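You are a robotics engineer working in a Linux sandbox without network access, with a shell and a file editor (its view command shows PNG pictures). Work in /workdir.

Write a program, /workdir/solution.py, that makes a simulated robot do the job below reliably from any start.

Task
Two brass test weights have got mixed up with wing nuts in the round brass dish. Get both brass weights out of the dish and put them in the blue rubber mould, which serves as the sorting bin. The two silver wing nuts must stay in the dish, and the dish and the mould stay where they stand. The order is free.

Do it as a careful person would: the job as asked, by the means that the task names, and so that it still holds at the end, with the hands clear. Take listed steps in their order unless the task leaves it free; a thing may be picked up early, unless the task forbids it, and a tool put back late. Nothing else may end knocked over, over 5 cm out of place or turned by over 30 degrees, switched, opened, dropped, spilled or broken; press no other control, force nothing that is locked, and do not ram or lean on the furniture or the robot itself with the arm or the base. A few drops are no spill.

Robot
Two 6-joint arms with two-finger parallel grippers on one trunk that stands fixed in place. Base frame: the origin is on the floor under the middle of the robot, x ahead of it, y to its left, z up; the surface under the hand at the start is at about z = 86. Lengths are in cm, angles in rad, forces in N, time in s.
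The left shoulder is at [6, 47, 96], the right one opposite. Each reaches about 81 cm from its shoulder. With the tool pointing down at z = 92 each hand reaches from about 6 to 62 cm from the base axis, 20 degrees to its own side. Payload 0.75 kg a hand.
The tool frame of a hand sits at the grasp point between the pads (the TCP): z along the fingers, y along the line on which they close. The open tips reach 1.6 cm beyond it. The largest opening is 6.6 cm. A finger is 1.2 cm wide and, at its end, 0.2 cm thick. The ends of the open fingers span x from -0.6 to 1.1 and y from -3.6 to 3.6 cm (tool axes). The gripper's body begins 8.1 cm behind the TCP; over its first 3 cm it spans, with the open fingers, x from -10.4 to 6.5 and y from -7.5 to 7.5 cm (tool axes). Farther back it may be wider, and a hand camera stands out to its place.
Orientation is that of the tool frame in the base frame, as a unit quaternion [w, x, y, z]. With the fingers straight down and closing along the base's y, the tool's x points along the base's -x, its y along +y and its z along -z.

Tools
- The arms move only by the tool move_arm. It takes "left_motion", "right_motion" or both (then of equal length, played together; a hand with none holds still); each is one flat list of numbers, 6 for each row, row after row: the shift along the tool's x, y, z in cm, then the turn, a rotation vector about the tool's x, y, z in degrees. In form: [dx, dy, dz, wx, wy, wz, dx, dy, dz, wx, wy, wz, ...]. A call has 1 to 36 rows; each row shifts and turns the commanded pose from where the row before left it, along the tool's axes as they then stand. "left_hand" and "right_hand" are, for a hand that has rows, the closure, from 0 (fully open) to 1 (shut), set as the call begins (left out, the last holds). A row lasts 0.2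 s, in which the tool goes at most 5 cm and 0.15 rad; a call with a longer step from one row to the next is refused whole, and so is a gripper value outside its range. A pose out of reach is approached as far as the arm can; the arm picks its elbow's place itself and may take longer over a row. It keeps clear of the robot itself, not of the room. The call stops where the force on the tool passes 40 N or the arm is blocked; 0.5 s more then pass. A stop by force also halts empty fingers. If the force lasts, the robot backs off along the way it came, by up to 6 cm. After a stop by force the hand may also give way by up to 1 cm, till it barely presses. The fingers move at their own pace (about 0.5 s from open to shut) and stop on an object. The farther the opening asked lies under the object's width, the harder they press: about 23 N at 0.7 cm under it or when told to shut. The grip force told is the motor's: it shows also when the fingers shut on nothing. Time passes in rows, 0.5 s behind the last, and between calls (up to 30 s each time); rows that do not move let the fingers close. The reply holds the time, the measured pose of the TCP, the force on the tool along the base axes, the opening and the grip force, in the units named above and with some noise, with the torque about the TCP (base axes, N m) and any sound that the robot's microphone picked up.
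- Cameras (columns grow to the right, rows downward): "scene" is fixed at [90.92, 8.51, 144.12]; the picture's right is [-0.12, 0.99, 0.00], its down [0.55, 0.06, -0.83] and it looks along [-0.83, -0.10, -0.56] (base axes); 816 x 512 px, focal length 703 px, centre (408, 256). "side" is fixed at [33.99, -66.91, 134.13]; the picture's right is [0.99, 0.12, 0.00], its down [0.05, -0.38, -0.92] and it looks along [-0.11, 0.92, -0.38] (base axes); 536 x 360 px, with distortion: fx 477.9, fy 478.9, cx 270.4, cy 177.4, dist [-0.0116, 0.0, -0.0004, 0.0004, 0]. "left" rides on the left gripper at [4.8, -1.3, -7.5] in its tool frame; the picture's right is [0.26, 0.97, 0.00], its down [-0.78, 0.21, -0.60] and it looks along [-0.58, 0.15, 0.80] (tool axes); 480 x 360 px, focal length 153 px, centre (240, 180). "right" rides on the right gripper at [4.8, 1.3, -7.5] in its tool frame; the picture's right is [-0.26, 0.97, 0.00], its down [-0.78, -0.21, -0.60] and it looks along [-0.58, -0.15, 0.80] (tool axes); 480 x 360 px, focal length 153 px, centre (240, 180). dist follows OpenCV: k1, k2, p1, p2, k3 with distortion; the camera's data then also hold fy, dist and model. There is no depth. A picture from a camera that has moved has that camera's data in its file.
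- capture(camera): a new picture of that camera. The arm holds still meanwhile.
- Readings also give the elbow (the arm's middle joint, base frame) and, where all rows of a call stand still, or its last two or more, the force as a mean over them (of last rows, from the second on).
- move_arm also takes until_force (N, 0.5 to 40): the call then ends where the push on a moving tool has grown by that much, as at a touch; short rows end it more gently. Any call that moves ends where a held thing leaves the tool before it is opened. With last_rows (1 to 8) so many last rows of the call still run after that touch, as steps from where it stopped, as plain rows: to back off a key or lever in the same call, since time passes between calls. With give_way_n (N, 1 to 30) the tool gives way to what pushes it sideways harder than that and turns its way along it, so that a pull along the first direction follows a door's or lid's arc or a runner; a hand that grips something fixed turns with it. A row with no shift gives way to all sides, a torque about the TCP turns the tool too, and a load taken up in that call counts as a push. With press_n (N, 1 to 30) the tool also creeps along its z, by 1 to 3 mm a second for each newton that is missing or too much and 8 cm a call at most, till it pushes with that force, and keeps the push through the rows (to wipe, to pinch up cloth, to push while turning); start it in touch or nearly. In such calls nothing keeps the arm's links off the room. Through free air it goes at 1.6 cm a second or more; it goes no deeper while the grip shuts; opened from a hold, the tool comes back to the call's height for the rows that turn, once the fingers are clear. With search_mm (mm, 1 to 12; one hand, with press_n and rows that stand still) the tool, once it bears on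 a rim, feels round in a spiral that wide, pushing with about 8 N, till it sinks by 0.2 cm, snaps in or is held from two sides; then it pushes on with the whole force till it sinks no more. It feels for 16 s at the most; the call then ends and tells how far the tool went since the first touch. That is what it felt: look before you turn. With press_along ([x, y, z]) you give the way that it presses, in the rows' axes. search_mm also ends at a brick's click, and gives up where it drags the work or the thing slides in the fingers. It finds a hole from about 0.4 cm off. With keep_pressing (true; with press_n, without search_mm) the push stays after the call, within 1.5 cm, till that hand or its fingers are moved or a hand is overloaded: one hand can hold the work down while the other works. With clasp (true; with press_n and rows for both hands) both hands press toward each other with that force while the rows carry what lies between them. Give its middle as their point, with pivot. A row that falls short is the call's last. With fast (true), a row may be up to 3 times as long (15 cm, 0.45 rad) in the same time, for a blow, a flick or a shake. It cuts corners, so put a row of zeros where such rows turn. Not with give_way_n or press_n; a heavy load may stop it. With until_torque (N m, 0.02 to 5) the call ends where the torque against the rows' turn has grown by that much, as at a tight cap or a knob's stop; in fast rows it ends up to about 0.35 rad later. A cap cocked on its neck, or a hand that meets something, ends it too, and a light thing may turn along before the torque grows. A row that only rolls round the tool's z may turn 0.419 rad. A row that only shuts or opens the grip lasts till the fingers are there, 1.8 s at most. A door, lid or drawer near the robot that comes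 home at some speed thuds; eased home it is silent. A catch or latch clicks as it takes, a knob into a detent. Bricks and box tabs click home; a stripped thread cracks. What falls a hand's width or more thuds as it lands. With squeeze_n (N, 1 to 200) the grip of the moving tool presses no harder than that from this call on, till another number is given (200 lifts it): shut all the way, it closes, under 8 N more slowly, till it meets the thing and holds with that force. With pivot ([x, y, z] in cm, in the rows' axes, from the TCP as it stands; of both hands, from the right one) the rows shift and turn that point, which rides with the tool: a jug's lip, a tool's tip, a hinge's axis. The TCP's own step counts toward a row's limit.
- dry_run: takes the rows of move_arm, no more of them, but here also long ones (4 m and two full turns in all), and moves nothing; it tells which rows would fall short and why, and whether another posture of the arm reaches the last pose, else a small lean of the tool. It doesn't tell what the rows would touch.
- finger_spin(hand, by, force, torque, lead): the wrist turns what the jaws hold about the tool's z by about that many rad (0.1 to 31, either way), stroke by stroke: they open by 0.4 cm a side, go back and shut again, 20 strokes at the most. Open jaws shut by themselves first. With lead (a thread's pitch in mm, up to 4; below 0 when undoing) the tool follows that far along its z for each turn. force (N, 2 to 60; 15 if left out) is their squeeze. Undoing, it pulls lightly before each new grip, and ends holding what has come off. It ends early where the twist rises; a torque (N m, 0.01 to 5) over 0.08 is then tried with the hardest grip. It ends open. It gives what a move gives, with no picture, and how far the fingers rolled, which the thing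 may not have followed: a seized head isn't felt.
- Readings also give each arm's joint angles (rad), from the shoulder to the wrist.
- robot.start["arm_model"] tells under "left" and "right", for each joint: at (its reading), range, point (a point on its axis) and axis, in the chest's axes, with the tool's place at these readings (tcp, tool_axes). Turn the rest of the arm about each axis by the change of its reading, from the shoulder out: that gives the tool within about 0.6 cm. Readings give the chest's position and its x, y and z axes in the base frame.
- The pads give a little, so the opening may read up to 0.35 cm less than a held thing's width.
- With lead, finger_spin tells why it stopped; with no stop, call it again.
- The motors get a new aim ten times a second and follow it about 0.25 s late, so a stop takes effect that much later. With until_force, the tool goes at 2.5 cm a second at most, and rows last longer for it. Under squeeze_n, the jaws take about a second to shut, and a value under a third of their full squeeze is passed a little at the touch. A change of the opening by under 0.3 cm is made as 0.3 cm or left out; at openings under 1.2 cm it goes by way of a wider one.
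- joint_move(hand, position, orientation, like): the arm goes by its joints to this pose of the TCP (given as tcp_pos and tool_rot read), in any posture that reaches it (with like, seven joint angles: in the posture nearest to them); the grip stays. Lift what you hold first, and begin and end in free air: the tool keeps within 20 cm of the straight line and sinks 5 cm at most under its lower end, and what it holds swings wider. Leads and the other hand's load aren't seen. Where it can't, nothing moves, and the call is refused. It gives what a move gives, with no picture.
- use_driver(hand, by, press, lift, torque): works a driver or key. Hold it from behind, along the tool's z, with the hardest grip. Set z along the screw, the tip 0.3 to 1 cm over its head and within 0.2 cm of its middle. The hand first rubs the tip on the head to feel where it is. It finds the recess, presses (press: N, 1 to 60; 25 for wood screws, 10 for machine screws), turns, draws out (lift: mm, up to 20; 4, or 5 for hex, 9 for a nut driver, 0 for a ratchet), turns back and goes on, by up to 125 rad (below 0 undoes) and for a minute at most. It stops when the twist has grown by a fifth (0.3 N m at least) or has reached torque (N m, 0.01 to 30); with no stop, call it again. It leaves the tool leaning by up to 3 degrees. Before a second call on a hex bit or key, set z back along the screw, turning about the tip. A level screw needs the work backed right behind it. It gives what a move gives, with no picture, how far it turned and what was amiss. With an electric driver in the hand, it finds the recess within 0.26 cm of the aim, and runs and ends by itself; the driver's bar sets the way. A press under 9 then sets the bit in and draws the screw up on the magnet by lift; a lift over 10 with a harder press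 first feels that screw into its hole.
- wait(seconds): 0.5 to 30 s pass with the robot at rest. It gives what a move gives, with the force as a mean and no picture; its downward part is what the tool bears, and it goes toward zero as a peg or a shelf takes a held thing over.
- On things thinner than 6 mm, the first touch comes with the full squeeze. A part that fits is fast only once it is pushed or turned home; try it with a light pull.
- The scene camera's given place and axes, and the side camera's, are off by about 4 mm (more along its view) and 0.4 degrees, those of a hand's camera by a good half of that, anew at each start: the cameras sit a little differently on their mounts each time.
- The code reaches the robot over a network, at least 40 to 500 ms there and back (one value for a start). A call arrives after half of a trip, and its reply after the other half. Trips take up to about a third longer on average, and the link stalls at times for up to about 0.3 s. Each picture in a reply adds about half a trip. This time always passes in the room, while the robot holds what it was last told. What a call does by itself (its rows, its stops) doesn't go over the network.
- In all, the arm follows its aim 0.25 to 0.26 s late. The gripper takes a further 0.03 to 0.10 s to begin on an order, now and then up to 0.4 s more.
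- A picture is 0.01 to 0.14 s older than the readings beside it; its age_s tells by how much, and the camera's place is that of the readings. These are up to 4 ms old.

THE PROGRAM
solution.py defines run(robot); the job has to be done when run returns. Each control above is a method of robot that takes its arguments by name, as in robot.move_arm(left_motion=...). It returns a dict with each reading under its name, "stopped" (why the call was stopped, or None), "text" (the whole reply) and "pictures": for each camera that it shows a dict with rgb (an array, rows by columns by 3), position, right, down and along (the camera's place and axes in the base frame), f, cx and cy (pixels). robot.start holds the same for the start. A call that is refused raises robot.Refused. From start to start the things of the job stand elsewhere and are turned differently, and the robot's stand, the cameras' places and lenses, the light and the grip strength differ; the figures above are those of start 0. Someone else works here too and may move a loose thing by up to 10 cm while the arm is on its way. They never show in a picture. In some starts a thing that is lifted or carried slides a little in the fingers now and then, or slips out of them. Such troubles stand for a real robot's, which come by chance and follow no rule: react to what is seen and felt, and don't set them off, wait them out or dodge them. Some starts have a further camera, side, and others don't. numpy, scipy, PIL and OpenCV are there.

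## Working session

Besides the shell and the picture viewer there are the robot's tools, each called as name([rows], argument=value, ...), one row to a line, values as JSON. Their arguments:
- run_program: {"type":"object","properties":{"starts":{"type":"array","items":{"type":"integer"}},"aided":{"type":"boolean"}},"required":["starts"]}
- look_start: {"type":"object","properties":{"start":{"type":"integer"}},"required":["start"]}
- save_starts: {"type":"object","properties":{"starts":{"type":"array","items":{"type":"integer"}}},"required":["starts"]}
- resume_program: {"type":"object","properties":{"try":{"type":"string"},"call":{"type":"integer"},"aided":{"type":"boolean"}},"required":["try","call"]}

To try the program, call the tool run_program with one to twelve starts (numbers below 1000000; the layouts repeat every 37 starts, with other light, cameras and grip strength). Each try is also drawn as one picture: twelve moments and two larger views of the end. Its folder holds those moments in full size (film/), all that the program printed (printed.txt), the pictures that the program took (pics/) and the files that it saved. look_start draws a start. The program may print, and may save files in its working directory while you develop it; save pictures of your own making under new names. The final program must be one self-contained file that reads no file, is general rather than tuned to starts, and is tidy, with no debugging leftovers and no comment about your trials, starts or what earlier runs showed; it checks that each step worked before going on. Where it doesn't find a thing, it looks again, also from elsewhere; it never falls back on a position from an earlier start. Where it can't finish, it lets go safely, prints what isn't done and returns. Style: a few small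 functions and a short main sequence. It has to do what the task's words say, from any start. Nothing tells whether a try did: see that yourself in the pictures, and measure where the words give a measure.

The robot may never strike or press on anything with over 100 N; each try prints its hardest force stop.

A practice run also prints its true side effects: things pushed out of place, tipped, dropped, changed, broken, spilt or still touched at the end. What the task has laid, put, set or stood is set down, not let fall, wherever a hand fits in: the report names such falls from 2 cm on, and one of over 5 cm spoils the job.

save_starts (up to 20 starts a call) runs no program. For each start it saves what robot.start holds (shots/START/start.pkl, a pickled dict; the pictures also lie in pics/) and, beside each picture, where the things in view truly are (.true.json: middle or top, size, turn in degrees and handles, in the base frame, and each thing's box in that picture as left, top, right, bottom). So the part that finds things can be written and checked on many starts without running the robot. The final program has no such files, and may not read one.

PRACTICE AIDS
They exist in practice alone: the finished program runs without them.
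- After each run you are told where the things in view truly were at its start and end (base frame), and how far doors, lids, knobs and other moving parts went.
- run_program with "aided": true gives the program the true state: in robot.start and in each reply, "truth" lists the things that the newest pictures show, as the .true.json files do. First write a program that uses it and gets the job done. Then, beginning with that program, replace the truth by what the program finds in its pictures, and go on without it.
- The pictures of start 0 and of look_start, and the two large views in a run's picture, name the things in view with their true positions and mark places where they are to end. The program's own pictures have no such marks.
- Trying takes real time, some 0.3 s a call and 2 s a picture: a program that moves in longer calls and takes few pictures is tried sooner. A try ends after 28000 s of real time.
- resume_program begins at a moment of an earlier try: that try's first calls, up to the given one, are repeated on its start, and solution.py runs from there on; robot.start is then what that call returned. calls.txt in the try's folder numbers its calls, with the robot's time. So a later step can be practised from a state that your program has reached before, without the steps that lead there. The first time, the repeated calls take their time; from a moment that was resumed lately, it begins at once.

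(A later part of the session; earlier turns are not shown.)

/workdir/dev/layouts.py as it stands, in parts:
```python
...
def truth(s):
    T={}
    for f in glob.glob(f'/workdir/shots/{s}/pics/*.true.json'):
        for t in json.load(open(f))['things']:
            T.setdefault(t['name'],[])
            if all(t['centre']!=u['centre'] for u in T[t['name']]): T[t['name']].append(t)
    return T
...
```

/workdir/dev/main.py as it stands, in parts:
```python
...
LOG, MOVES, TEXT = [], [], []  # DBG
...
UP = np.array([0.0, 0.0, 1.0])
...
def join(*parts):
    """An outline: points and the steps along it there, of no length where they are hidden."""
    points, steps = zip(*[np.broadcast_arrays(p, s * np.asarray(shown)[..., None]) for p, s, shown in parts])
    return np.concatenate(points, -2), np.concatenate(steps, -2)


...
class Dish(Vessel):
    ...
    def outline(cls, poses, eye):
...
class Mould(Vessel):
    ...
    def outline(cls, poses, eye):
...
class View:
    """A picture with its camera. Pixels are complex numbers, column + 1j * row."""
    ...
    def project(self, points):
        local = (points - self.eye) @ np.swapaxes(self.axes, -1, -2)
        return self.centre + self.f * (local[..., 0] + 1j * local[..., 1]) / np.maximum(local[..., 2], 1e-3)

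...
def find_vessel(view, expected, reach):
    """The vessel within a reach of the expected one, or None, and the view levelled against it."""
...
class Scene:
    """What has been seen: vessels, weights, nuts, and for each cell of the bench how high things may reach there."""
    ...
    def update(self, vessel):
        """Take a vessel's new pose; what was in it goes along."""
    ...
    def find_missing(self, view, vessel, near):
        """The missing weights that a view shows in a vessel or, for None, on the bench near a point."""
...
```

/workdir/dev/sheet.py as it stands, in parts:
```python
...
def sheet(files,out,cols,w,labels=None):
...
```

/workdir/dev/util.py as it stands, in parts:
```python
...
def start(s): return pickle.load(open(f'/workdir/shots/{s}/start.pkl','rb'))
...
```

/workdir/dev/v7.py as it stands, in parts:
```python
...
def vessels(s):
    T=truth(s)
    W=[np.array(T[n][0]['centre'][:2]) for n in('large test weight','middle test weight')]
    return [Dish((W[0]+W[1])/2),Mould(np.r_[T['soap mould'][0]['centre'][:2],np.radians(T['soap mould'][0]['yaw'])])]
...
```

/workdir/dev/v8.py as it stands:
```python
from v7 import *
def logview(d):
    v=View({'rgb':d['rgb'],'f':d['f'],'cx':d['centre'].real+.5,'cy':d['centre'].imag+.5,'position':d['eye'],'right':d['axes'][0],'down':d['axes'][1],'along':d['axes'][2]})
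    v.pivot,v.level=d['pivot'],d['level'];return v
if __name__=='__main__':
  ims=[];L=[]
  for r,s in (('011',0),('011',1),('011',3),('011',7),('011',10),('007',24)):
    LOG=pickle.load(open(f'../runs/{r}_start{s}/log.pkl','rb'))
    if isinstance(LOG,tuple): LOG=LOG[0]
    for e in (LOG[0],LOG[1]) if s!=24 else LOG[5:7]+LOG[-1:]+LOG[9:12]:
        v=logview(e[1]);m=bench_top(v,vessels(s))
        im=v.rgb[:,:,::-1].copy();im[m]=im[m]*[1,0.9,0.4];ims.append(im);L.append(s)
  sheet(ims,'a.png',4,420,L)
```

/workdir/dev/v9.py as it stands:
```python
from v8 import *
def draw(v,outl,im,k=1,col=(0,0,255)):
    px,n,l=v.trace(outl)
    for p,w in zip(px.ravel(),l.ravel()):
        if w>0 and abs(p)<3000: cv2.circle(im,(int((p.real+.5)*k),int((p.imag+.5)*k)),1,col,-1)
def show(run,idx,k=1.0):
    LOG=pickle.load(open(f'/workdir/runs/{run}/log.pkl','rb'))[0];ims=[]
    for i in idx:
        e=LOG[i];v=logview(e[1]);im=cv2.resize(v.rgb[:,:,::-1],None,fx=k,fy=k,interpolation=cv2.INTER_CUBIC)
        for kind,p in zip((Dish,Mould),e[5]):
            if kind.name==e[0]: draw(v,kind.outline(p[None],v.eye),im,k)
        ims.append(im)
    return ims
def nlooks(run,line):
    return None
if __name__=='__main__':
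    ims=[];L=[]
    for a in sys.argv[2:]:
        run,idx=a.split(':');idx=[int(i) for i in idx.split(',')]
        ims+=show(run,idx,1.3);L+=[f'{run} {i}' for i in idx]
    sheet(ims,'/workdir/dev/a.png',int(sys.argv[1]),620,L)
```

View /workdir/runs/014_start32/film.png

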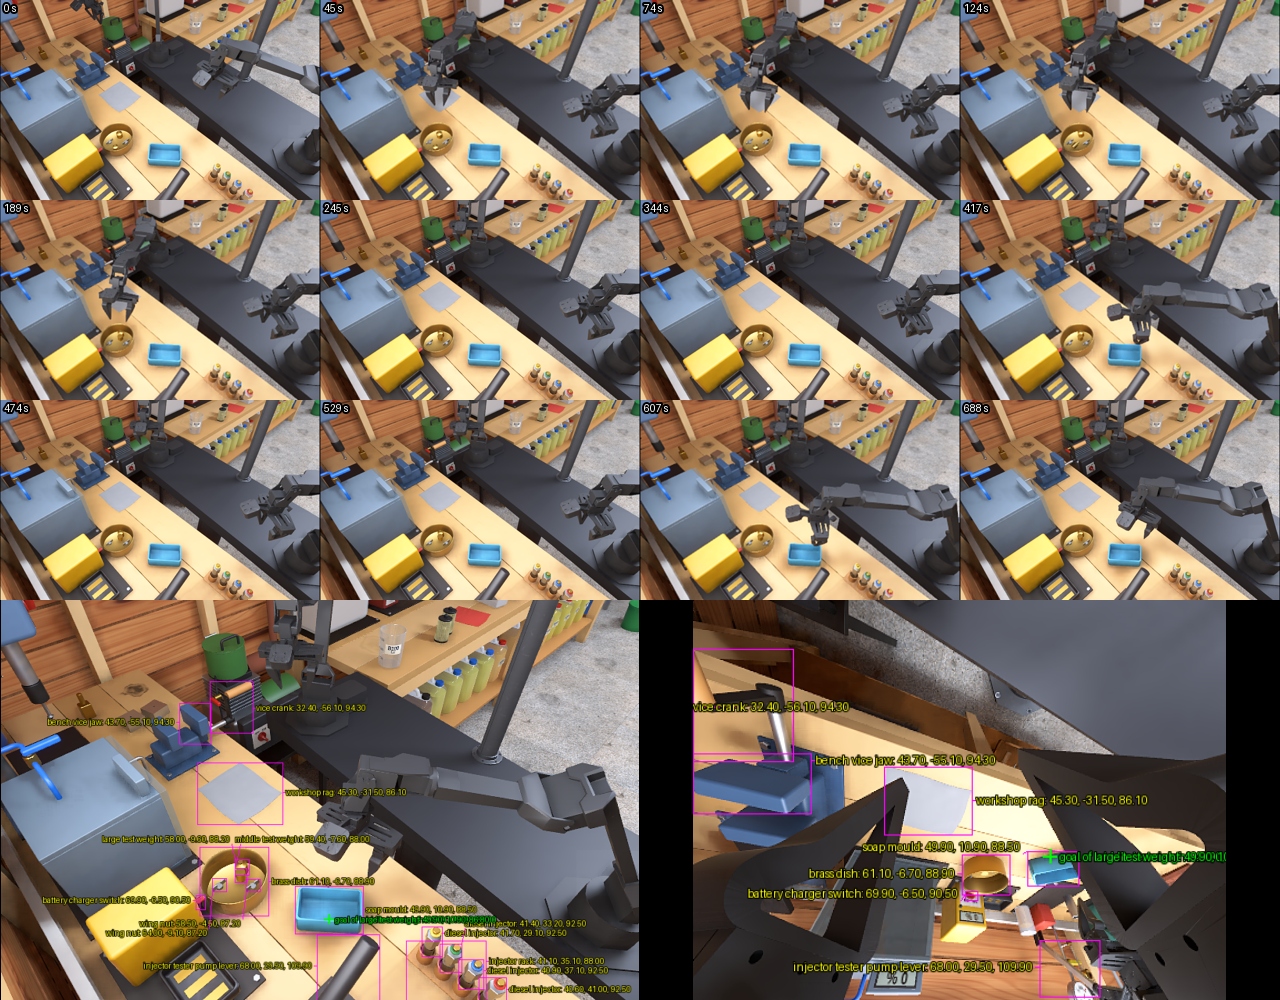

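```bash
cd /workdir; cut -c1-200 runs/014_start32/dbg.txt | grep -v "err \[" | tail -n +120 | grep -E "inspect|TRIP|SETB|at \+|track" | head -60; python3 - <<'E'
import pickle,numpy as np
np.set_printoptions(precision=2,suppress=True,linewidth=200)
LOG,M=pickle.load(open('/workdir/runs/014_start32/log.pkl','rb'))
for i,m in enumerate(M):
    if np.linalg.norm(m[2])>2.5: print(i,m[0],m[1],m[2],m[4],m[6])
E
python3 dev/v9.py 2 014_start32:0,7,19,20
```

```text
  inspect None [35.45 31.38 87.04] left 0.0 missing ['large', 'small']
  inspect None [43.41 32.34 87.24] left 0.0 missing ['large', 'small']
  inspect dish [61.27 -7.28 86.4 ] right 0.9 missing ['large', 'small']
  inspect dish [61.61 -7.54 86.4 ] right 0.9 missing ['large', 'small']
  inspect mould [49.09  9.17 86.5 ] left 0.9 missing ['large', 'small']
SETBACK the left arm cannot rise
  inspect None [ 44.     9.52 101.29] left 0.0 missing ['large', 'small']
  inspect dish [60.54 -7.38 86.4 ] right 0.0 missing ['large', 'small']
  inspect mould [49.45  9.66 86.5 ] left 0.0 missing ['large', 'small']
  inspect None [35.45 31.38 87.04] left 0.0 missing ['large', 'small']
  inspect None [42.75 27.57 87.26] left 0.0 missing ['large', 'small']
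  inspect mould [48.79  8.54 86.5 ] left 0.9 missing ['large', 'small']
  inspect dish [61.27 -7.27 86.4 ] right 0.9 missing ['large', 'small']
  inspect mould [50.38 10.93 86.5 ] left 0.9 missing ['large', 'small']
  inspect None [35.45 31.39 87.04] left 0.9 missing ['large', 'small']
  inspect None [45.77 33.59 87.31] left 0.9 missing ['large', 'small']
  inspect None [39.17 36.39 87.25] left 0.9 missing ['large']
  inspect None [43.46 32.93 87.3 ] left 0.9 missing ['large']
TRIP small [45.78 31.38 87.06] [0. 0. 1.]
    at +6.5: [45.71 31.32 94.52] stretch 43.85 t 335.7
      track small by [-0.68  0.23 -0.04] axis [-0.  0.  1.] score 0.26
SETBACK the small weight is no longer where it was
  inspect None [45.71 31.32 94.52] left 0.0 missing ['large', 'small']
  inspect dish [60.53 -7.4  86.4 ] right 0.0 missing ['small']
  inspect mould [49.05 10.29 86.5 ] left 0.0 missing ['small']
  inspect None [35.5  31.19 87.04] left 0.0 missing ['small']
TRIP large [46.57 31.91 87.26] [-0.  0.  1.]
    at +6.5: [46.76 31.57 95.84] stretch 45.98 t 385.3
      track large by [-1.41  0.33 -0.31] axis [-0.  0.  1.] score 0.13
SETBACK the large weight is no longer where it was
  inspect None [46.76 31.57 95.84] left 0.0 missing ['large', 'small']
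  inspect dish [60.63 -7.27 86.4 ] right 0.0 missing ['small']
  inspect mould [49.13 10.21 86.5 ] left 0.0 missing ['small']
  inspect None [35.5  31.2  87.04] left 0.0 missing ['small']
TRIP large [45.47 32.28 87.25] [0. 0. 1.]
    at +6.5: [46.09 31.75 94.76] stretch 49.67 t 435.9
      track large by [-1.65 -1.33 -0.31] axis [-0.  0.  1.] score 0.15
SETBACK the large weight is no longer where it was
  inspect None [46.09 31.75 94.76] left 0.0 missing ['large', 'small']
  inspect dish [60.54 -7.39 86.4 ] right 0.0 missing ['small']
  inspect mould [49.22 10.23 86.5 ] left 0.0 missing ['small']
  inspect None [35.5  31.2  87.04] left 0.0 missing ['small']
TRIP large [45.71 31.96 87.25] [-0. -0.  1.]
    at +6.5: [45.88 32.03 94.98] stretch 44.34 t 489.1
      track large by [-0.26  0.29  0.06] axis [ 0. -0.  1.] score 0.52
    at +3.0: [45.82 32.6  91.61] stretch 42.82 t 491.6
      track large by [-0.65 -0.    0.29] axis [ 0. -0.  1.] score 0.04
SETBACK the large weight is no longer where it was
  inspect None [45.82 32.6  91.61] left 0.0 missing ['large', 'small']
  inspect dish [60.63 -7.27 86.4 ] right 0.0 missing ['large', 'small']
  inspect mould [49.05 10.29 86.5 ] left 0.0 missing ['large', 'small']
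  inspect None [34.61 40.43 87.04] left 0.0 missing ['large', 'small']
  inspect None [42.03 36.13 87.24] left 0.0 missing ['large', 'small']
  inspect None [45.82 32.6  91.61] left 0.9 missing ['large', 'small']
  inspect dish [61.28 -7.3  86.4 ] right 0.9 missing ['small']
  inspect mould [49.92 10.63 86.5 ] left 0.9 missing ['small']
SETBACK the left arm cannot rise
SETBACK the left arm cannot rise
  inspect mould [49.13 10.21 86.5 ] left 0.0 missing ['large', 'small']
  inspect dish [60.54 -7.37 86.4 ] right 0.0 missing ['large', 'small']
```

View /workdir/dev/a.png

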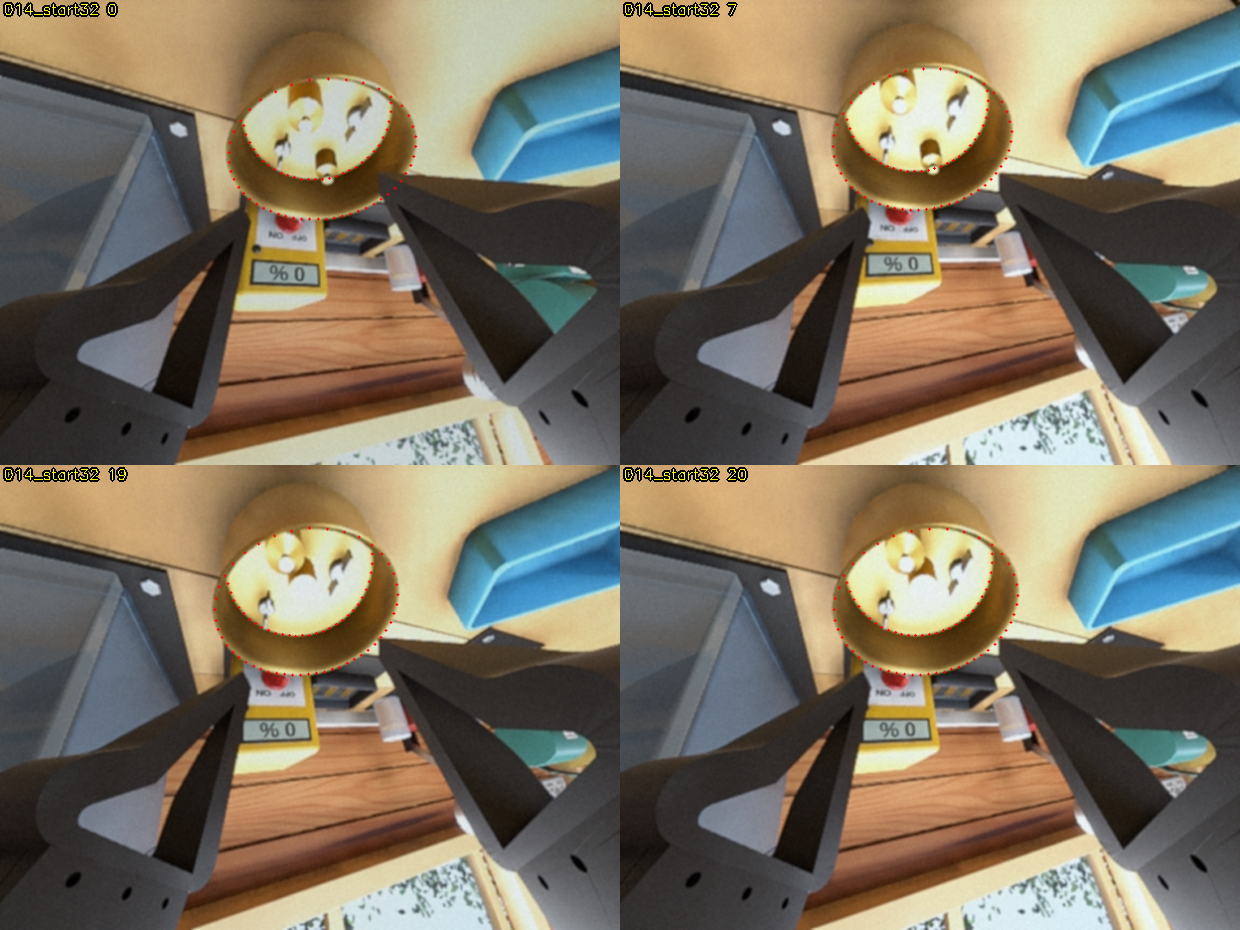

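```bash
cd /workdir/dev; cat v7.py | head -20; cat > t9.py <<'E'
from v8 import *
from v9 import draw
run=sys.argv[1];LOG=pickle.load(open(f'/workdir/runs/{run}/log.pkl','rb'))[0]
ims=[];L=[]
for i in map(int,sys.argv[2].split(',')):
    e=LOG[i];v=logview(e[1]);sc=Scene();sc.update(Dish(e[5][0]));sc.update(Mould(e[5][1]));ves=sc.vessels[Dish if e[0]=='dish' else Mould]
    c=v.project(ves.middle+2*UP);r=60;x0,y0=int(max(c.real-r,0)),int(max(c.imag-r,0));k=3
    for mode in (0,1):
        TEXT.clear();u=copy.copy(v)
        if mode: u.masks=dict(v.masks,silver=v.masks['silver']&False)
        ws=sc.find_missing(u,ves,None);print(i,mode,*TEXT)
        im=v.rgb[:,:,::-1].copy()
        if mode==0: im[v.masks['silver']]=(255,0,255)
        im=cv2.resize(im,None,fx=k,fy=k,interpolation=cv2.INTER_CUBIC)
        for w in ws*mode: draw(v,w.outline(np.r_[w.middle,w.axis][None],v.eye),im,k)
        ims.append(im[y0*k:(y0+2*r)*k,x0*k:(x0+2*r)*k]);L.append(f'{i}')
sheet(ims,'a.png',4,360,L)
E
python3 t9.py 014_start32 0,7,19,20,13,14; python3 - <<'E'
import pickle,numpy as np
np.set_printoptions(precision=2,suppress=True,linewidth=200)
LOG,M=pickle.load(open('/workdir/runs/014_start32/log.pkl','rb'))
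print(len(M))
for i,m in enumerate(M):
    if 243<m[6]<262 or m[6]>655: print(i,m[0],m[1],m[2],m[4],m[6])
E
grep -n "SETBACK" ../runs/014_start32/dbg.txt | head -5; awk '$0~/move_arm/' ../runs/014_start32/calls.txt | sed -n 95,100p | cut -c1-200
```

```text
from util import *
from main import *
def vessels(s):
    T=truth(s)
    W=[np.array(T[n][0]['centre'][:2]) for n in('large test weight','middle test weight')]
    return [Dish((W[0]+W[1])/2),Mould(np.r_[T['soap mould'][0]['centre'][:2],np.radians(T['soap mould'][0]['yaw'])])]
def bench_top(view, vessels):
    light = cv2.medianBlur(view.rgb, 7).astype(np.float32)
    red, green, blue = cv2.split(light)
    light = np.log(light + 25)
    rough = np.linalg.norm(cv2.morphologyEx(light, cv2.MORPH_GRADIENT, np.ones((3, 3))), axis=-1) > 0.13
    wood = (red > 100) & (red > 0.97 * green) & (green > 1.02 * blue) & ~rough & (view.clear > 0.5)
    for v in vessels: wood &= ~view.cover(v.hull())
    count, labels = cv2.connectedComponents(wood.astype(np.uint8), connectivity=4)
    seeds = view.project(np.concatenate([v.contour(BENCH, -gap) for v in vessels for gap in (2, 4, 6)]))
    r, c = np.round([seeds.imag, seeds.real]).astype(int)
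    ok = (r >= 0) & (r < labels.shape[0]) & (c >= 0) & (c < labels.shape[1])
    votes = np.bincount(labels[r[ok], c[ok]], minlength=count); votes[0] = 0
    return (votes > 0.15 * votes.max())[labels]
if __name__=='__main__':
0 0       weights [0.55, 0.36, 0.4, 0.39] large [58.63 -9.89 87.63] [-0. -0.  1.]       weights [0.4, 0.39] small [61.99 -6.73 87.44] [-0. -0.  1.]
0 1       weights [0.74, 0.37, 0.72, 0.51] large [58.62 -9.9  87.64] [-0. -0.  1.]       weights [0.72, 0.51] small [63.43 -5.71 87.45] [-0. -0.  1.]
7 0       weights [0.67, 0.38, 0.77, 0.57] small [63.53 -5.83 87.45] [-0. -0.  1.]       weights [0.67, 0.38] large [ 58.15 -10.71  87.65] [-0. -0.  1.]
7 1       weights [0.69, 0.38, 0.77, 0.57] small [63.53 -5.83 87.45] [-0. -0.  1.]       weights [0.69, 0.38] large [ 58.16 -10.71  87.64] [-0. -0.  1.]
19 0       weights [0.5, 0.34, 0.36, 0.48] large [ 57.87 -10.    87.65] [-0.  0.  1.]
19 1       weights [0.54, 0.38, 0.4, 0.4] large [ 57.88 -10.    87.64] [0. 0. 1.]
20 0       weights [0.45, 0.36, 0.37, 0.48] small [59.2  -8.49 87.5 ] [ 0.75 -0.66  0.12]
20 1       weights [0.51, 0.37, 0.39, 0.42] large [ 57.9  -10.01  87.64] [-0.  0.  1.]
13 0       weights [0.52, 0.43, 0.59, 0.75] small [63.22 -7.04 87.5 ] [0.99 0.1  0.11]       weights [0.52, 0.32] large [ 57.82 -10.16  87.65] [-0.  0.  1.]
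13 1       weights [0.57, 0.39, 0.59, 0.75] small [63.22 -7.04 87.5 ] [0.99 0.1  0.11]       weights [0.57, 0.36] large [ 57.83 -10.16  87.65] [0. 0. 1.]
14 0       weights [0.33, 0.41, 0.26, 0.31] large [48.65 10.05 87.8 ] [0.73 0.68 0.02]
14 1       weights [0.33, 0.41, 0.26, 0.31] large [48.65 10.05 87.8 ] [0.73 0.68 0.02]
254
83 left [-19.74  23.2    5.96] [ 0.4  -0.4  -0.54] [ 0.   -0.03  0.   -0.01  0.01  0.  ] 244.6
84 left [ 16.75 -20.17  -4.96] [-0.08 -0.05 -1.28] [ 0.   -0.03  0.   -0.01 -0.01 -0.  ] 248.5
85 left [0.   0.   1.05] [ 0.01 -0.08 -0.13] [-0.   -0.   -0.    0.    0.01 -0.  ] 250.2
86 left [-17.08  20.7    5.63] [ 0.28 -0.33 -0.44] [ 0.   -0.02  0.   -0.    0.01 -0.  ] 253.0
87 right [33.12 23.39 -5.96] [-0.42  0.08 -0.32] [-0.01  0.01 -0.02  0.    0.   -0.01] 256.6
88 right [ 1.63  0.76 -3.18] [-0.03  0.15  0.27] [-0.    0.   -0.   -0.    0.01 -0.  ] 257.9
89 right [0.   0.   3.11] [ 0.1   0.09 -0.43] [-0.   -0.01  0.   -0.    0.    0.  ] 260.5
237 left [ 22.71 -19.61  -4.44] [-0.2   0.01 -0.61] [-0.   -0.01 -0.   -0.   -0.01  0.  ] 655.9
238 left [ 0.2  -0.01 -2.89] [ 0.26 -0.34 -0.42] [ 0.   -0.02  0.02 -0.   -0.    0.01] 657.0
239 left [0. 0. 4.] [ 0.12 -0.03 -0.55] [ 0.   -0.01  0.    0.    0.    0.  ] 660.1
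240 left [-23.2   20.07   6.05] [ 0.21  0.   -1.01] [ 0.01 -0.02 -0.02 -0.    0.01  0.  ] 663.1
241 left [ 6.51  8.42 -4.49] [ 0.15 -0.35 -0.73] [-0.02 -0.02 -0.01  0.01  0.02 -0.02] 666.4
242 left [ 7.15 -4.    0.73] [-0.4  -0.12 -0.75] [-0.01 -0.01 -0.02  0.01  0.   -0.02] 668.5
243 left [  8.37 -26.97   0.75] [ 0.25  0.27 -0.05] [ 0.01 -0.01  0.02 -0.   -0.02  0.01] 673.1
244 left [ 0.68 -1.27 -3.45] [ 0.29 -0.12 -0.01] [ 0.   -0.02  0.04 -0.   -0.02  0.  ] 674.5
245 left [0.   0.   3.26] [ 0.07 -0.13 -1.35] [-0.   -0.03  0.01  0.   -0.01  0.01] 677.7
246 left [ 1.05 -1.08  1.35] [ 0.   -0.36 -1.43] [-0.   -0.03  0.01 -0.   -0.   -0.  ] 679.2
247 left [ 1.12 -0.85  1.43] [ 0.51 -0.02 -1.41] [ 0.01 -0.03  0.01  0.    0.01  0.  ] 680.6
248 left [0.   0.   1.41] [ 0.05 -0.07 -1.39] [-0.   -0.03  0.01  0.   -0.01  0.  ] 681.8
249 left [ 0.46 -0.48  1.39] [ 0.05 -0.1  -1.38] [-0.   -0.03  0.    0.   -0.01 -0.  ] 683.0
250 left [ 0.46 -0.45  1.38] [ 0.15 -0.21 -1.17] [-0.   -0.02  0.   -0.    0.01  0.  ] 684.1
251 left [0.   0.   1.17] [ 0.11 -0.09 -1.19] [ 0.   -0.02  0.   -0.    0.   -0.  ] 685.3
252 left [ 0.28 -0.32  1.19] [ 0.05 -0.   -1.15] [ 0.   -0.02  0.    0.   -0.01  0.  ] 686.6
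253 left [ 0.34 -0.41  1.15] [ 0.08 -0.08 -1.21] [ 0.   -0.02  0.   -0.   -0.    0.  ] 687.7
46:SETBACK the weight slipped out
82:SETBACK the weight slipped out
126:SETBACK the weight slipped out
162:SETBACK the left arm cannot rise
217:SETBACK the small weight is no longer where it was
136 241.6 s move_arm
137 244.6 s move_arm
140 248.5 s move_arm
142 250.2 s move_arm
143 253.0 s move_arm
144 256.6 s move_arm
```

View /workdir/dev/a.png

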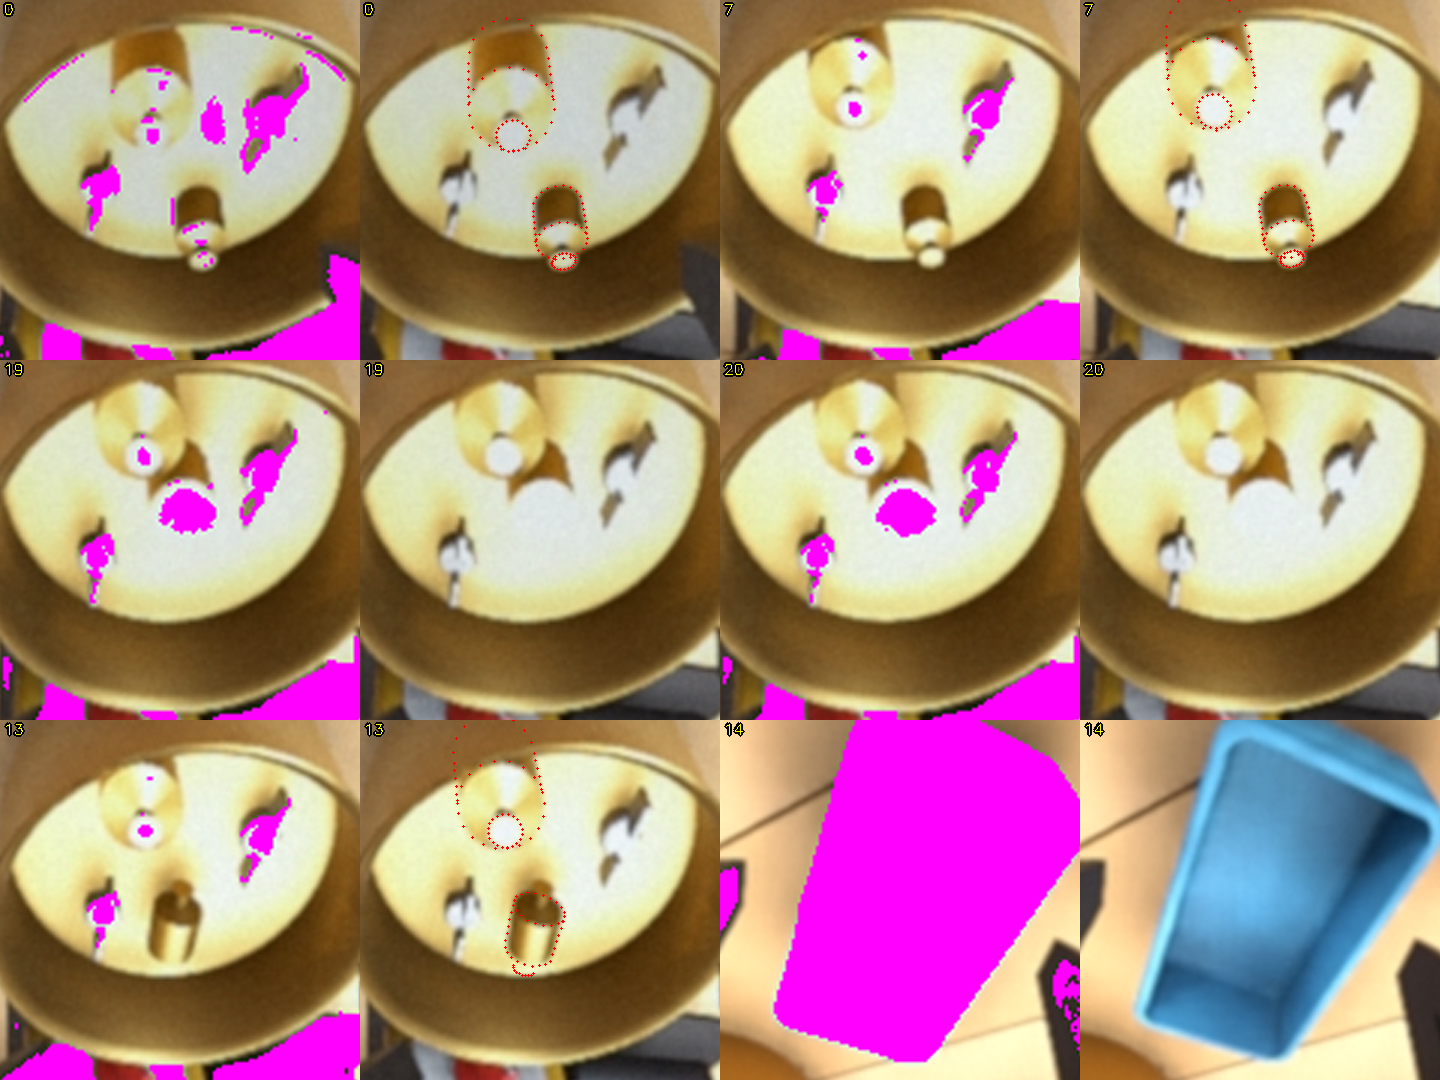

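```bash
cd /workdir; tail -22 runs/014_start32/calls.txt | head -14; sed -n 148,165p runs/014_start32/calls.txt; cat > solution.py <<'E'
import numpy as np
def run(robot):
    print(robot.start["text"][:1500])
    r=robot.move_arm(left_motion=[0,0,-1,0,0,0]*3)
    print(r["text"][:1500])
E
```

```text
373 657.0 s move_arm
374 657.3 s capture
375 660.1 s move_arm
376 663.1 s move_arm
377 663.4 s capture
378 663.8 s capture
379 666.4 s move_arm
380 666.6 s capture
381 668.5 s move_arm
382 668.8 s capture
383 673.1 s move_arm
384 674.5 s move_arm
385 674.8 s capture
386 677.7 s move_arm
148 264.1 s move_arm
149 267.1 s move_arm
150 268.3 s move_arm
151 268.6 s capture
152 271.3 s move_arm
153 274.2 s move_arm
154 274.5 s capture
155 274.9 s capture
156 276.8 s move_arm
157 277.0 s capture
158 279.2 s move_arm
159 279.4 s capture
160 282.9 s move_arm
161 284.2 s move_arm
162 284.5 s capture
163 287.0 s move_arm
164 288.4 s move_arm
165 289.7 s move_arm
```

resume_program(try="014_start32", call=165)

```text
start 32: the program ran to its end; ended at 291 s after 1 calls; force stops 0; side effects: none; picture: runs/015_start32/film.png
truly, at the start (base frame, cm): middle test weight middle [63.3, -5.1, 88.0], turned 5.0 degrees; soap mould middle [49.9, 10.9, 88.5], turned -43.0 degrees; large test weight middle [58.7, -9.5, 88.2], turned 5.0 degrees; vice crank middle [32.4, -56.1, 94.3], turned to 0.0 degrees (shut 0.0, open 360.0); bench vice jaw middle [43.7, -55.1, 94.3], slid to 0.0 (shut 0.0, open 5.6); mounting block middle [47.4, -78.8, 87.5], turned 19.0 degrees; diesel generator fuel cock middle [26.7, -79.1, 82.0], turned to -0.0 degrees (shut 0.0, open 90.0); diesel injector middle [41.7, 29.1, 92.5], turned 5.0 degrees; diesel generator tank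 lid middle [13.4, -91.5, 94.7], turned to -0.0 degrees (shut 0.0, open 100.0); diesel injector middle [41.3, 33.1, 92.5], turned 5.0 degrees; mounting block middle [55.4, -78.1, 87.5], turned 12.0 degrees; diesel injector middle [40.9, 37.1, 92.5], turned 5.0 degrees; injector rack middle [41.1, 35.1, 88.0], turned 5.0 degrees; diesel injector middle [40.6, 41.0, 92.5], turned 5.0 degrees; wing nut middle [58.3, -5.0, 87.2], turned 5.0 degrees; diesel generator ignition switch middle [17.1, -65.5, 69.5], turned to 0.0 degrees (shut 0.0, open 70.0)
truly, at the end (base frame, cm): middle test weight middle [59.4, -7.6, 88.0], turned -83.0 degrees; soap mould middle [49.9, 10.9, 88.5], turned -43.0 degrees; large test weight middle [58.0, -9.6, 88.2], turned 7.0 degrees; diesel injector middle [41.7, 29.1, 92.5], turned 5.0 degrees; wing nut middle [58.5, -4.5, 87.2], turned 4.0 degrees; diesel injector middle [41.3, 33.1, 92.5], turned 5.0 degrees; vice crank middle [32.4, -56.1, 94.3], turned to 0.0 degrees (shut 0.0, open 360.0); brass dish middle [61.1, -6.7, 88.9], turned 5.0 degrees; workshop rag middle [45.3, -31.5, 86.1], its own corners [[39.0, -41.4, 86.1], [53.6, -39.5, 86.1], [51.4, -22.0, 86.1], [36.8, -23.9, 86.2]], 100% lying open; diesel injector middle [40.9, 37.1, 92.5], turned 5.0 degrees; injector rack middle [41.1, 35.1, 88.0], turned 5.0 degrees; bench vice jaw middle [43.7, -55.1, 94.3], slid to 0.0 (shut 0.0, open 5.6); wing nut middle [64.0, -9.1, 87.2], turned 8.0 degrees; injector tester pump lever middle [68.0, 29.5, 109.9], turned to -0.0 degrees (shut 0.0, open 40.0); battery charger switch middle [69.9, -6.5, 90.5], turned to -0.0 degrees (shut 0.0, open 70.0); diesel injector middle [40.6, 41.0, 92.5], turned 5.0 degrees
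truly, parts that move: vice crank turns from 0 (shut) to 360 (open) degrees: 0 at the start, 0 to 0 on the way, 0 at the end; bench vice jaw slides from 0 (shut) to 56 (open) mm: 0 at the start, 0 to 0 on the way, 0 at the end; diesel generator fuel cock turns from 0 (shut) to 90 (open) degrees: -0 at the start, -0 to -0 on the way, -0 at the end; diesel generator tank lid turns from 0 (shut) to 100 (open) degrees: -0 at the start, -0 to -0 on the way, -0 at the end; diesel generator ignition switch turns from 0 (shut) to 70 (open) degrees: 0 at the start, 0 to 0 on the way, 0 at the end; blow booth door turns from 0 (shut) to 105 (open) degrees: 0 at the start, 0 to 0 on the way, 0 at the end; injector tester pump lever turns from 0 (shut) to 40 (open) degrees: -0 at the start, -0 to -0 on the way, -0 at the end; battery charger switch turns from 0 (shut) to 70 (open) degrees: -0 at the start, -0 to -0 on the way, -0 at the end
clock: 289.7
left_tcp_pos: [44.01, 8.84, 101.59]
left_tool_rot: [0.137, -0.077, 0.986, 0.051]
left_wrist_force: [7.0, -9.6, -1.8]
left_ft_torque: [0.05, 0.06, 0.06]
left_gripper_width: 6.61
left_gripper_force: 0.0
left_joint angles: [0.892, 0.628, 0.0, 0.813, -0.284, 1.627, 1.019]
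left_elbow: [20.11, 29.5, 116.82]
right_tcp_pos: [23.96, -33.14, 108.87]
right_tool_rot: [-0.001, -0.325, 0.945, 0.04]
right_wrist_force: [8.9, 6.4, 5.4]
right_ft_torque: [0.17, -0.24, -0.06]
right_gripper_width: 6.58
right_gripper_force: 0.2
right_joint angles: [0.59, -0.447, 0.0, 1.913, 0.077, 1.658, -0.066]
right_elbow: [-0.3, -51.18, 125.6]
left joints allow a turn about the tool's z of: [4.014, -1.92]
chest position: [-0.01, 0.0, 96.0]
chest axes: [[1.0, 0.0, 0.0], [0.0, 1.0, 0.0], [0.0, 0.0, 1.0]]
clock: 291.0
left_tcp_pos: [43.18, 8.71, 104.79]
left_tool_rot: [0.139, -0.08, 0.986, 0.048]
left_wrist_force: [-5.3, 7.7, -10.0]
left_ft_torque: [-0.33, -0.11, -0.13]
left_gripper_width: 6.61
left_gripper_force: 0.1
left_joint angles: [0.906, 0.63, 0.0, 0.698, -0.288, 1.73, 1.007]
left_elbow: [19.9, 29.3, 116.68]
right_tcp_pos: [23.96, -33.14, 108.86]
right_tool_rot: [-0.001, -0.325, 0.945, 0.04]
right_wrist_force: [8.3, 6.2, 5.4]
right_ft_torque: [0.16, -0.24, -0.06]
right_gripper_width: 6.58
right_gripper_force: 0.0
right_joint angles: [0.59, -0.447, 0.0, 1.913, 0.077, 1.658, -0.066]
right_elbow: [-0.3, -51.18, 125.6]
left joints allow a turn about the tool's z of: [4.014, -1.92]
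chest position: [-0.01, 0.0, 96.0]
chest axes: [[1.0, 0.0, 0.0], [0.0, 1.0, 0.0], [0.0, 0.0, 1.0]]
```

```bash
cd /workdir; cp dev/main.py solution.py; cat > dev/lead.py <<'E'
import pickle,sys,glob,numpy as np
np.set_printoptions(precision=0,suppress=True,linewidth=220)
for d in sorted(sum([glob.glob(f'/workdir/runs/{a}_start*') for a in sys.argv[1:]],[])):
    try: M=pickle.load(open(d+'/log.pkl','rb'))[1]
    except Exception: continue
    for n in('left','right'):
        m=[x for x in M if x[0]==n]
        if len(m)<5: continue
        way=np.array([x[3] for x in m]);err=np.array([x[4] for x in m])*1000;ld=np.array([x[5] for x in m])*1000
        o=''
        for j in range(6):
            for s in(-1,1):
                k=way[:,j]==s
                o+=f' {np.median(ld[k,(s+1)//2,j]):3.0f}({np.median(err[k,j]):3.0f})' if k.any() else '         '
            o+=' |'
        print(d.split('/')[-1].ljust(12),n[0],f'{len(m):3d}',o)
E
python3 dev/lead.py 013 014
```

```text
013_start0   l  23   -2(  1)   6(  3) | -33(  1)  10(  2) | -11(  2)   6( -1) |  -8( -2)  -4( -4) |  -8( -1)   4(  2) |   2(  5)   8(  4) |
013_start0   r  22   -3(  1)   3( -0) | -34( -2)  11(  1) |  -9(  1)   7( -2) |   0(  2)   7(  2) |  -8( -3)   6(  1) |  -4(  0)   2(  0) |
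013_start1   l  50   -1( -0)   4(  1) | -29( -0)   5(  1) |  -9( -1)   5( -6) |  -9( -2)  -4( -1) |  -4(  1)   9(  2) |  -2( -0)   4(  0) |
013_start1   r  37   -0( -0)   3(  0) | -37( -2)  11( -1) |  -6(  3)   5( -1) |  -4(  0)  -0( -1) |  -8( -1)   1( -0) |  -2(  0)   5(  1) |
013_start10  l  36    1( -1)   4(  0) | -39( -1)   5( -2) |   1(  0)  17(  1) |  -9( -1)  -1( -3) | -11( -2)  -1( -1) |  -1(  1)   6(  1) |
013_start10  r  47   -1(  0)   6(  1) | -39( -0)   9(  0) |  -6(  0)  11(  0) |  -9( -2)  -2( -1) | -10(  1)  -1( -1) |  -4(  1)   4( -0) |
013_start3   r  55   -5( -0)   1(  0) | -35( -1)  12(  2) |  -9(  1)   7( -1) |  -0(  2)  10(  5) |  -5(  1)   4(  0) |  -7( -1)   1(  0) |
013_start7   l  27    1( -2)   3( -0) | -22(  6)  10(  1) |  -9(  2)   2( -1) |  -9( -1)  -3(  0) |  -7(  1)   8(  1) |  -3( -1)   4(  0) |
013_start7   r  52   -2( -0)   4(  0) | -40( -1)   1(  0) |  -3(  2)   7( -1) |  -9( -1)  -1( -0) |  -8( -2)  -1( -1) |  -2(  0)   4(  0) |
014_start16  l  36   -1(  2)   4(  1) | -33(  1)   9(  1) |  -6(  2)   6( -1) |  -5(  1)  -0(  0) |  -7( -0)   5(  1) |  -5(  0)   4(  1) |
014_start16  r  38   -2(  0)   3(  1) | -39(  1)   4( -0) |   1(  4)   8( -2) |  -8( -1)  -1(  2) | -13( -4)   3(  1) |  -1( -0)   5( -1) |
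014_start19  l  42   -1(  0)   4(  1) | -37( -0)   4( -1) |  -1(  3)   7(  1) |  -8( -1)  -0( -1) | -11( -0)   3( -0) |  -2(  0)   6(  0) |
014_start19  r  35   -1( -1)   5(  0) | -38(  2)  -1( -0) |   4(  5)  14( -0) |  -9(  0)  -1(  0) | -14( -1)   1( -1) |  -1( -0)   3(  0) |
014_start22  r  35   -4( -1)   2(  0) | -40( -1)   4(  0) |  -4(  1)  11(  2) |   2(  0)   8(  2) |  -9( -1)  -0(  0) |  -6( -1)   3( -1) |
014_start24  l  78   -3( -0)   3(  1) | -24(  2)  15( -0) | -11( -0)   6( -1) |  -6( -0)   1(  0) |  -5( -0)   8(  1) |  -3(  1)   5(  2) |
014_start25  l  39   -2(  1)   3(  1) | -36(  1)   6(  0) |  -3(  1)  10( -0) |  -5( -0)  -0( -0) | -12( -2)   1( -2) |  -3(  0)   5(  1) |
014_start26  l  20   -1(  0)   4(  0) | -29(  3)  12(  3) |  -2( -3)   5( -1) |  -7( -0)   2( -1) |  -9(  1)   6(  1) |  -3(  1)   5(  1) |
014_start26  r  23   -1(  0)   3(  0) | -36( -2)   8(  0) |  -2(  2)   5( -2) |  -4(  0)   0( -2) |  -7( -2)   0( -2) |  -3( -1)   2( -1) |
014_start29  r  49   -3(  0)   5( -1) | -34( -0)  11(  1) |  -9(  1)   7( -2) |   1(  1)   6(  1) |  -8( -1)   2(  2) |  -2(  0)   4( -1) |
014_start32  l 161   -4( -1)   3( -1) | -46(-23) -13(-12) |  -3(  1)  13(  2) |  -7( -2)  -2( -2) |  -7(  1)   7( -1) |  -4(  0)   2(  0) |
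014_start32  r  93   -1( -0)   4(  1) | -15(  0)  13(  1) |  -8(  2)   2(  1) |  -3( -0)   3(  3) |  -5(  0)   7(  2) |  -2( -0)   3(  0) |
```

```bash
cd /workdir; for d in runs/013_* runs/014_*; do echo "$d $(grep -m2 'weights \[' $d/dbg.txt | sed 's/ *weights//; s/\] \[.*//' | tr '\n' ' ')"; done; cd dev; cat > t10.py <<'E'
from v7 import *
import sys
from multiprocessing import Pool
def one(s):
    st=start(s);T=truth(s);o=f'{s:2d}'
    W={k:np.array(T[n][0]['centre'][:2]) for k,n in(('large','large test weight'),('small','middle test weight'))}
    for n in('scene','side'):
        if n not in st['pictures']: continue
        v=View(st['pictures'][n]);D=vessels(s)[0]
        d,u=find_vessel(v,D,3)
        if d is None: o+=f' {n} no dish';continue
        for mode in(0,1):
            sc=Scene();sc.update(d);TEXT.clear();w=copy.copy(u)
            if mode: w.masks=dict(u.masks,silver=u.masks['silver']&False)
            ws=sc.find_missing(w,d,None)
            o+=f' | {n}{mode} '+' '.join(f"{w.size[0]}{'' if w.upright else '~'}{w.score:.2f}/{np.linalg.norm(w.middle[:2]-d.pose+D.pose-W[w.size]):.1f}" for w in ws).ljust(20)
    return o
if __name__=='__main__':
    print(*Pool(4).map(one,range(37)),sep='\n')
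E
nproc; python3 t10.py
```

```text
runs/013_start0  [0.81, 0.57, 0.82, 0.68] small [41.61 -4.85 87.45  [0.81, 0.57] large [36.5  -8.75 87.66 
runs/013_start1  [0.86, 0.5, 0.83, 0.61] large [ 41.   -15.53  87.64  [0.83, 0.61] small [ 46.51 -11.98  87.45 
runs/013_start10  [0.68, 0.41, 0.78, 0.58] small [64.36 -5.04 87.46  [0.68, 0.41] large [59.58 -9.33 87.65 
runs/013_start3  [0.9, 0.51, 0.87, 0.72] large [ 46.5  -16.61  87.64  [0.87, 0.72] small [ 51.19 -12.16  87.46 
runs/013_start7  [0.97, 0.6, 0.85, 0.72] large [ 61.12 -22.34  87.64  [0.85, 0.72] small [ 66.32 -18.56  87.46 
runs/014_start16  [1.03, 0.57, 0.82, 0.68] large [ 54.49 -10.17  87.64  [0.82, 0.68] small [59.17 -5.7  87.45 
runs/014_start19  [1.1, 0.53, 0.96, 0.74] large [ 52.99 -10.06  87.65  [0.96, 0.74] small [58.17 -6.18 87.43 
runs/014_start22  [0.93, 0.48, 0.88, 0.69] large [ 45.37 -27.37  87.64  [0.88, 0.69] small [ 50.83 -23.83  87.46 
runs/014_start24  [0.98, 0.66, 0.94, 0.56] large [41.95  3.66 87.65  [0.94, 0.56] small [46.85  7.91 87.44 
runs/014_start25  [0.96, 0.64, 0.95, 0.52] large [42.88 -1.05 87.65  [0.95, 0.52] small [47.76  3.23 87.44 
runs/014_start26  [0.82, 0.5, 0.71, 0.58] large [37.49 -5.72 87.65  [0.71, 0.58] small [42.37 -1.58 87.46 
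runs/014_start29  [0.92, 0.47, 0.81, 0.59] large [ 41.54 -28.56  87.64  [0.81, 0.59] small [ 46.96 -24.91  87.46 
runs/014_start32  [0.55, 0.36, 0.4, 0.39] large [58.63 -9.89 87.63  [0.4, 0.39] small [61.99 -6.73 87.44 
2
 0 | scene0 l0.87/0.0            | scene1 l0.87/0.0            | side0 s0.87/0.2            | side1 s0.87/0.2           
 1 | scene0 l0.69/0.2            | scene1 l0.69/0.2            | side0 s0.63/0.1            | side1 s0.63/0.1           
 2 | scene0 l1.03/0.1 s0.69/0.1  | scene1 l1.03/0.1 s0.69/0.1  | side0 s0.86/0.1            | side1 s0.86/0.1           
 3 | scene0 l0.99/0.0 s0.87/0.1  | scene1 l0.99/0.0 s0.87/0.1  | side0 s0.88/0.1            | side1 s0.88/0.1           
 4 | scene0 l1.01/0.1 s0.88/0.1  | scene1 l1.01/0.1 s0.88/0.1  | side0 s0.78/0.1            | side1 s0.78/0.1           
 5 | scene0 l0.88/0.2 s0.69/0.1  | scene1 l0.88/0.2 s0.69/0.1  | side0 s0.87/0.1            | side1 s0.87/0.1           
 6 | scene0 l0.92/0.1 s0.75/0.1  | scene1 l0.92/0.1 s0.75/0.1  | side0 s0.85/0.0            | side1 s0.85/0.0           
 7 | scene0 s0.90/0.1 l0.80/0.1  | scene1 s0.90/0.1 l0.80/0.1  | side0                      | side1                     
 8 | scene0 l0.82/0.1            | scene1 l0.82/0.1            | side0 s0.72/6.4            | side1 l0.67/0.3           
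 9 | scene0 l0.80/0.1            | scene1 l0.80/0.0            | side0 s0.86/0.2            | side1 s0.86/0.2           
10 | scene0 l0.96/0.1 s0.92/0.1  | scene1 l0.96/0.1 s0.92/0.1  | side0                      | side1                     
11 | scene0 s0.98/0.1 l0.89/0.1  | scene1 s0.97/0.0 l0.89/0.1  | side0 s0.87/0.2            | side1 s0.87/0.2           
12 | scene0 l0.89/0.1 s0.87/0.0  | scene1 l0.89/0.1 s0.87/0.0  | side0                      | side1                     
13 | scene0 l0.89/0.1 s0.79/0.1  | scene1 l0.89/0.1 s0.79/0.1  | side0 s0.81/0.1            | side1 s0.81/0.1           
14 | scene0 l0.96/0.0 s0.73/0.0  | scene1 l0.96/0.0 s0.73/0.0  | side0 s0.85/0.2            | side1 s0.85/0.2           
15 | scene0 l1.05/0.0 s0.82/0.2  | scene1 l1.05/0.0 s0.82/0.2  | side0 s0.65/6.4            | side1 s0.65/6.4           
16 | scene0 l1.00/0.0 s0.83/0.1  | scene1 l1.00/0.0 s0.83/0.1  | side0 s0.62/2.2            | side1 s0.62/2.2           
17 | scene0 l0.82/0.1            | scene1 l0.81/0.2            | side0 s0.86/0.1            | side1 s0.86/0.1           
18 | scene0 l0.85/0.0            | scene1 l0.85/0.0            | side0 l0.73/0.1            | side1 l0.82/0.3           
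19 | scene0 l1.04/0.1 s0.91/0.1  | scene1 l1.04/0.1 s0.91/0.1  | side0 s~0.56/0.3           | side1 s~0.56/0.3          
20 | scene0 l0.91/0.1 s0.61/0.1  | scene1 l0.91/0.1 s0.61/0.1  | side0 l0.76/0.1            | side1 l0.76/0.1           
21 | scene0 s0.92/0.1 l0.61/0.1  | scene1 s0.92/0.1 l0.61/0.1  | side0 l0.66/0.2            | side1 l0.77/0.3           
22 | scene0 s0.58/6.4            | scene1 s0.58/6.4            | side0 s0.91/0.1            | side1 s0.91/0.1           
23 | scene0 l1.05/0.0 s0.90/0.1  | scene1 l1.05/0.0 s0.90/0.1  | side0                      | side1                     
24 | scene0 l0.89/0.1 s0.57/0.0  | scene1 l0.89/0.1 s0.57/0.0  | side0 s0.77/0.2            | side1 s0.77/0.2           
25 | scene0 l1.01/0.1 s0.60/0.1  | scene1 l1.01/0.1 s0.60/0.1  | side0 s0.73/0.1            | side1 s0.73/0.1           
26 | scene0 l1.02/0.0 s0.94/0.1  | scene1 l1.02/0.0 s0.94/0.1  | side0 s0.76/0.0            | side1 s0.76/0.0           
27 | scene0 l1.05/0.1 s0.86/0.1  | scene1 l1.05/0.1 s0.86/0.1  | side0 s0.90/0.1            | side1 s0.90/0.1           
28 | scene0 l1.04/0.0 s0.89/0.0  | scene1 l1.04/0.0 s0.89/0.0  | side0                      | side1                     
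29 | scene0 s0.85/0.1            | scene1 s0.85/0.1            | side0 s0.81/0.2            | side1 s0.81/0.2           
30 | scene0 l0.85/0.1            | scene1 l0.85/0.1            | side0 s0.87/0.3            | side1 s0.87/0.3           
31 | scene0 l0.86/0.0            | scene1 l0.86/0.0            | side0 s0.85/0.3            | side1 s0.85/0.3           
32 | scene0 l0.87/0.0            | scene1 l0.88/0.1            | side0                      | side1                     
33 | scene0 s0.98/0.0 l0.86/0.0  | scene1 s0.98/0.0 l0.86/0.0  | side0                      | side1                     
34 | scene0 s0.89/0.1 l0.66/0.1  | scene1 s0.89/0.1 l0.66/0.1  | side0 l0.73/0.1            | side1 l0.73/0.1           
35 | scene0 l1.02/0.1 s0.67/0.1  | scene1 l1.02/0.1 s0.67/0.1  | side0                      | side1                     
36 | scene0 l0.88/0.1            | scene1 l0.88/0.1            | side0 s0.84/0.1            | side1 s0.84/0.1           
```

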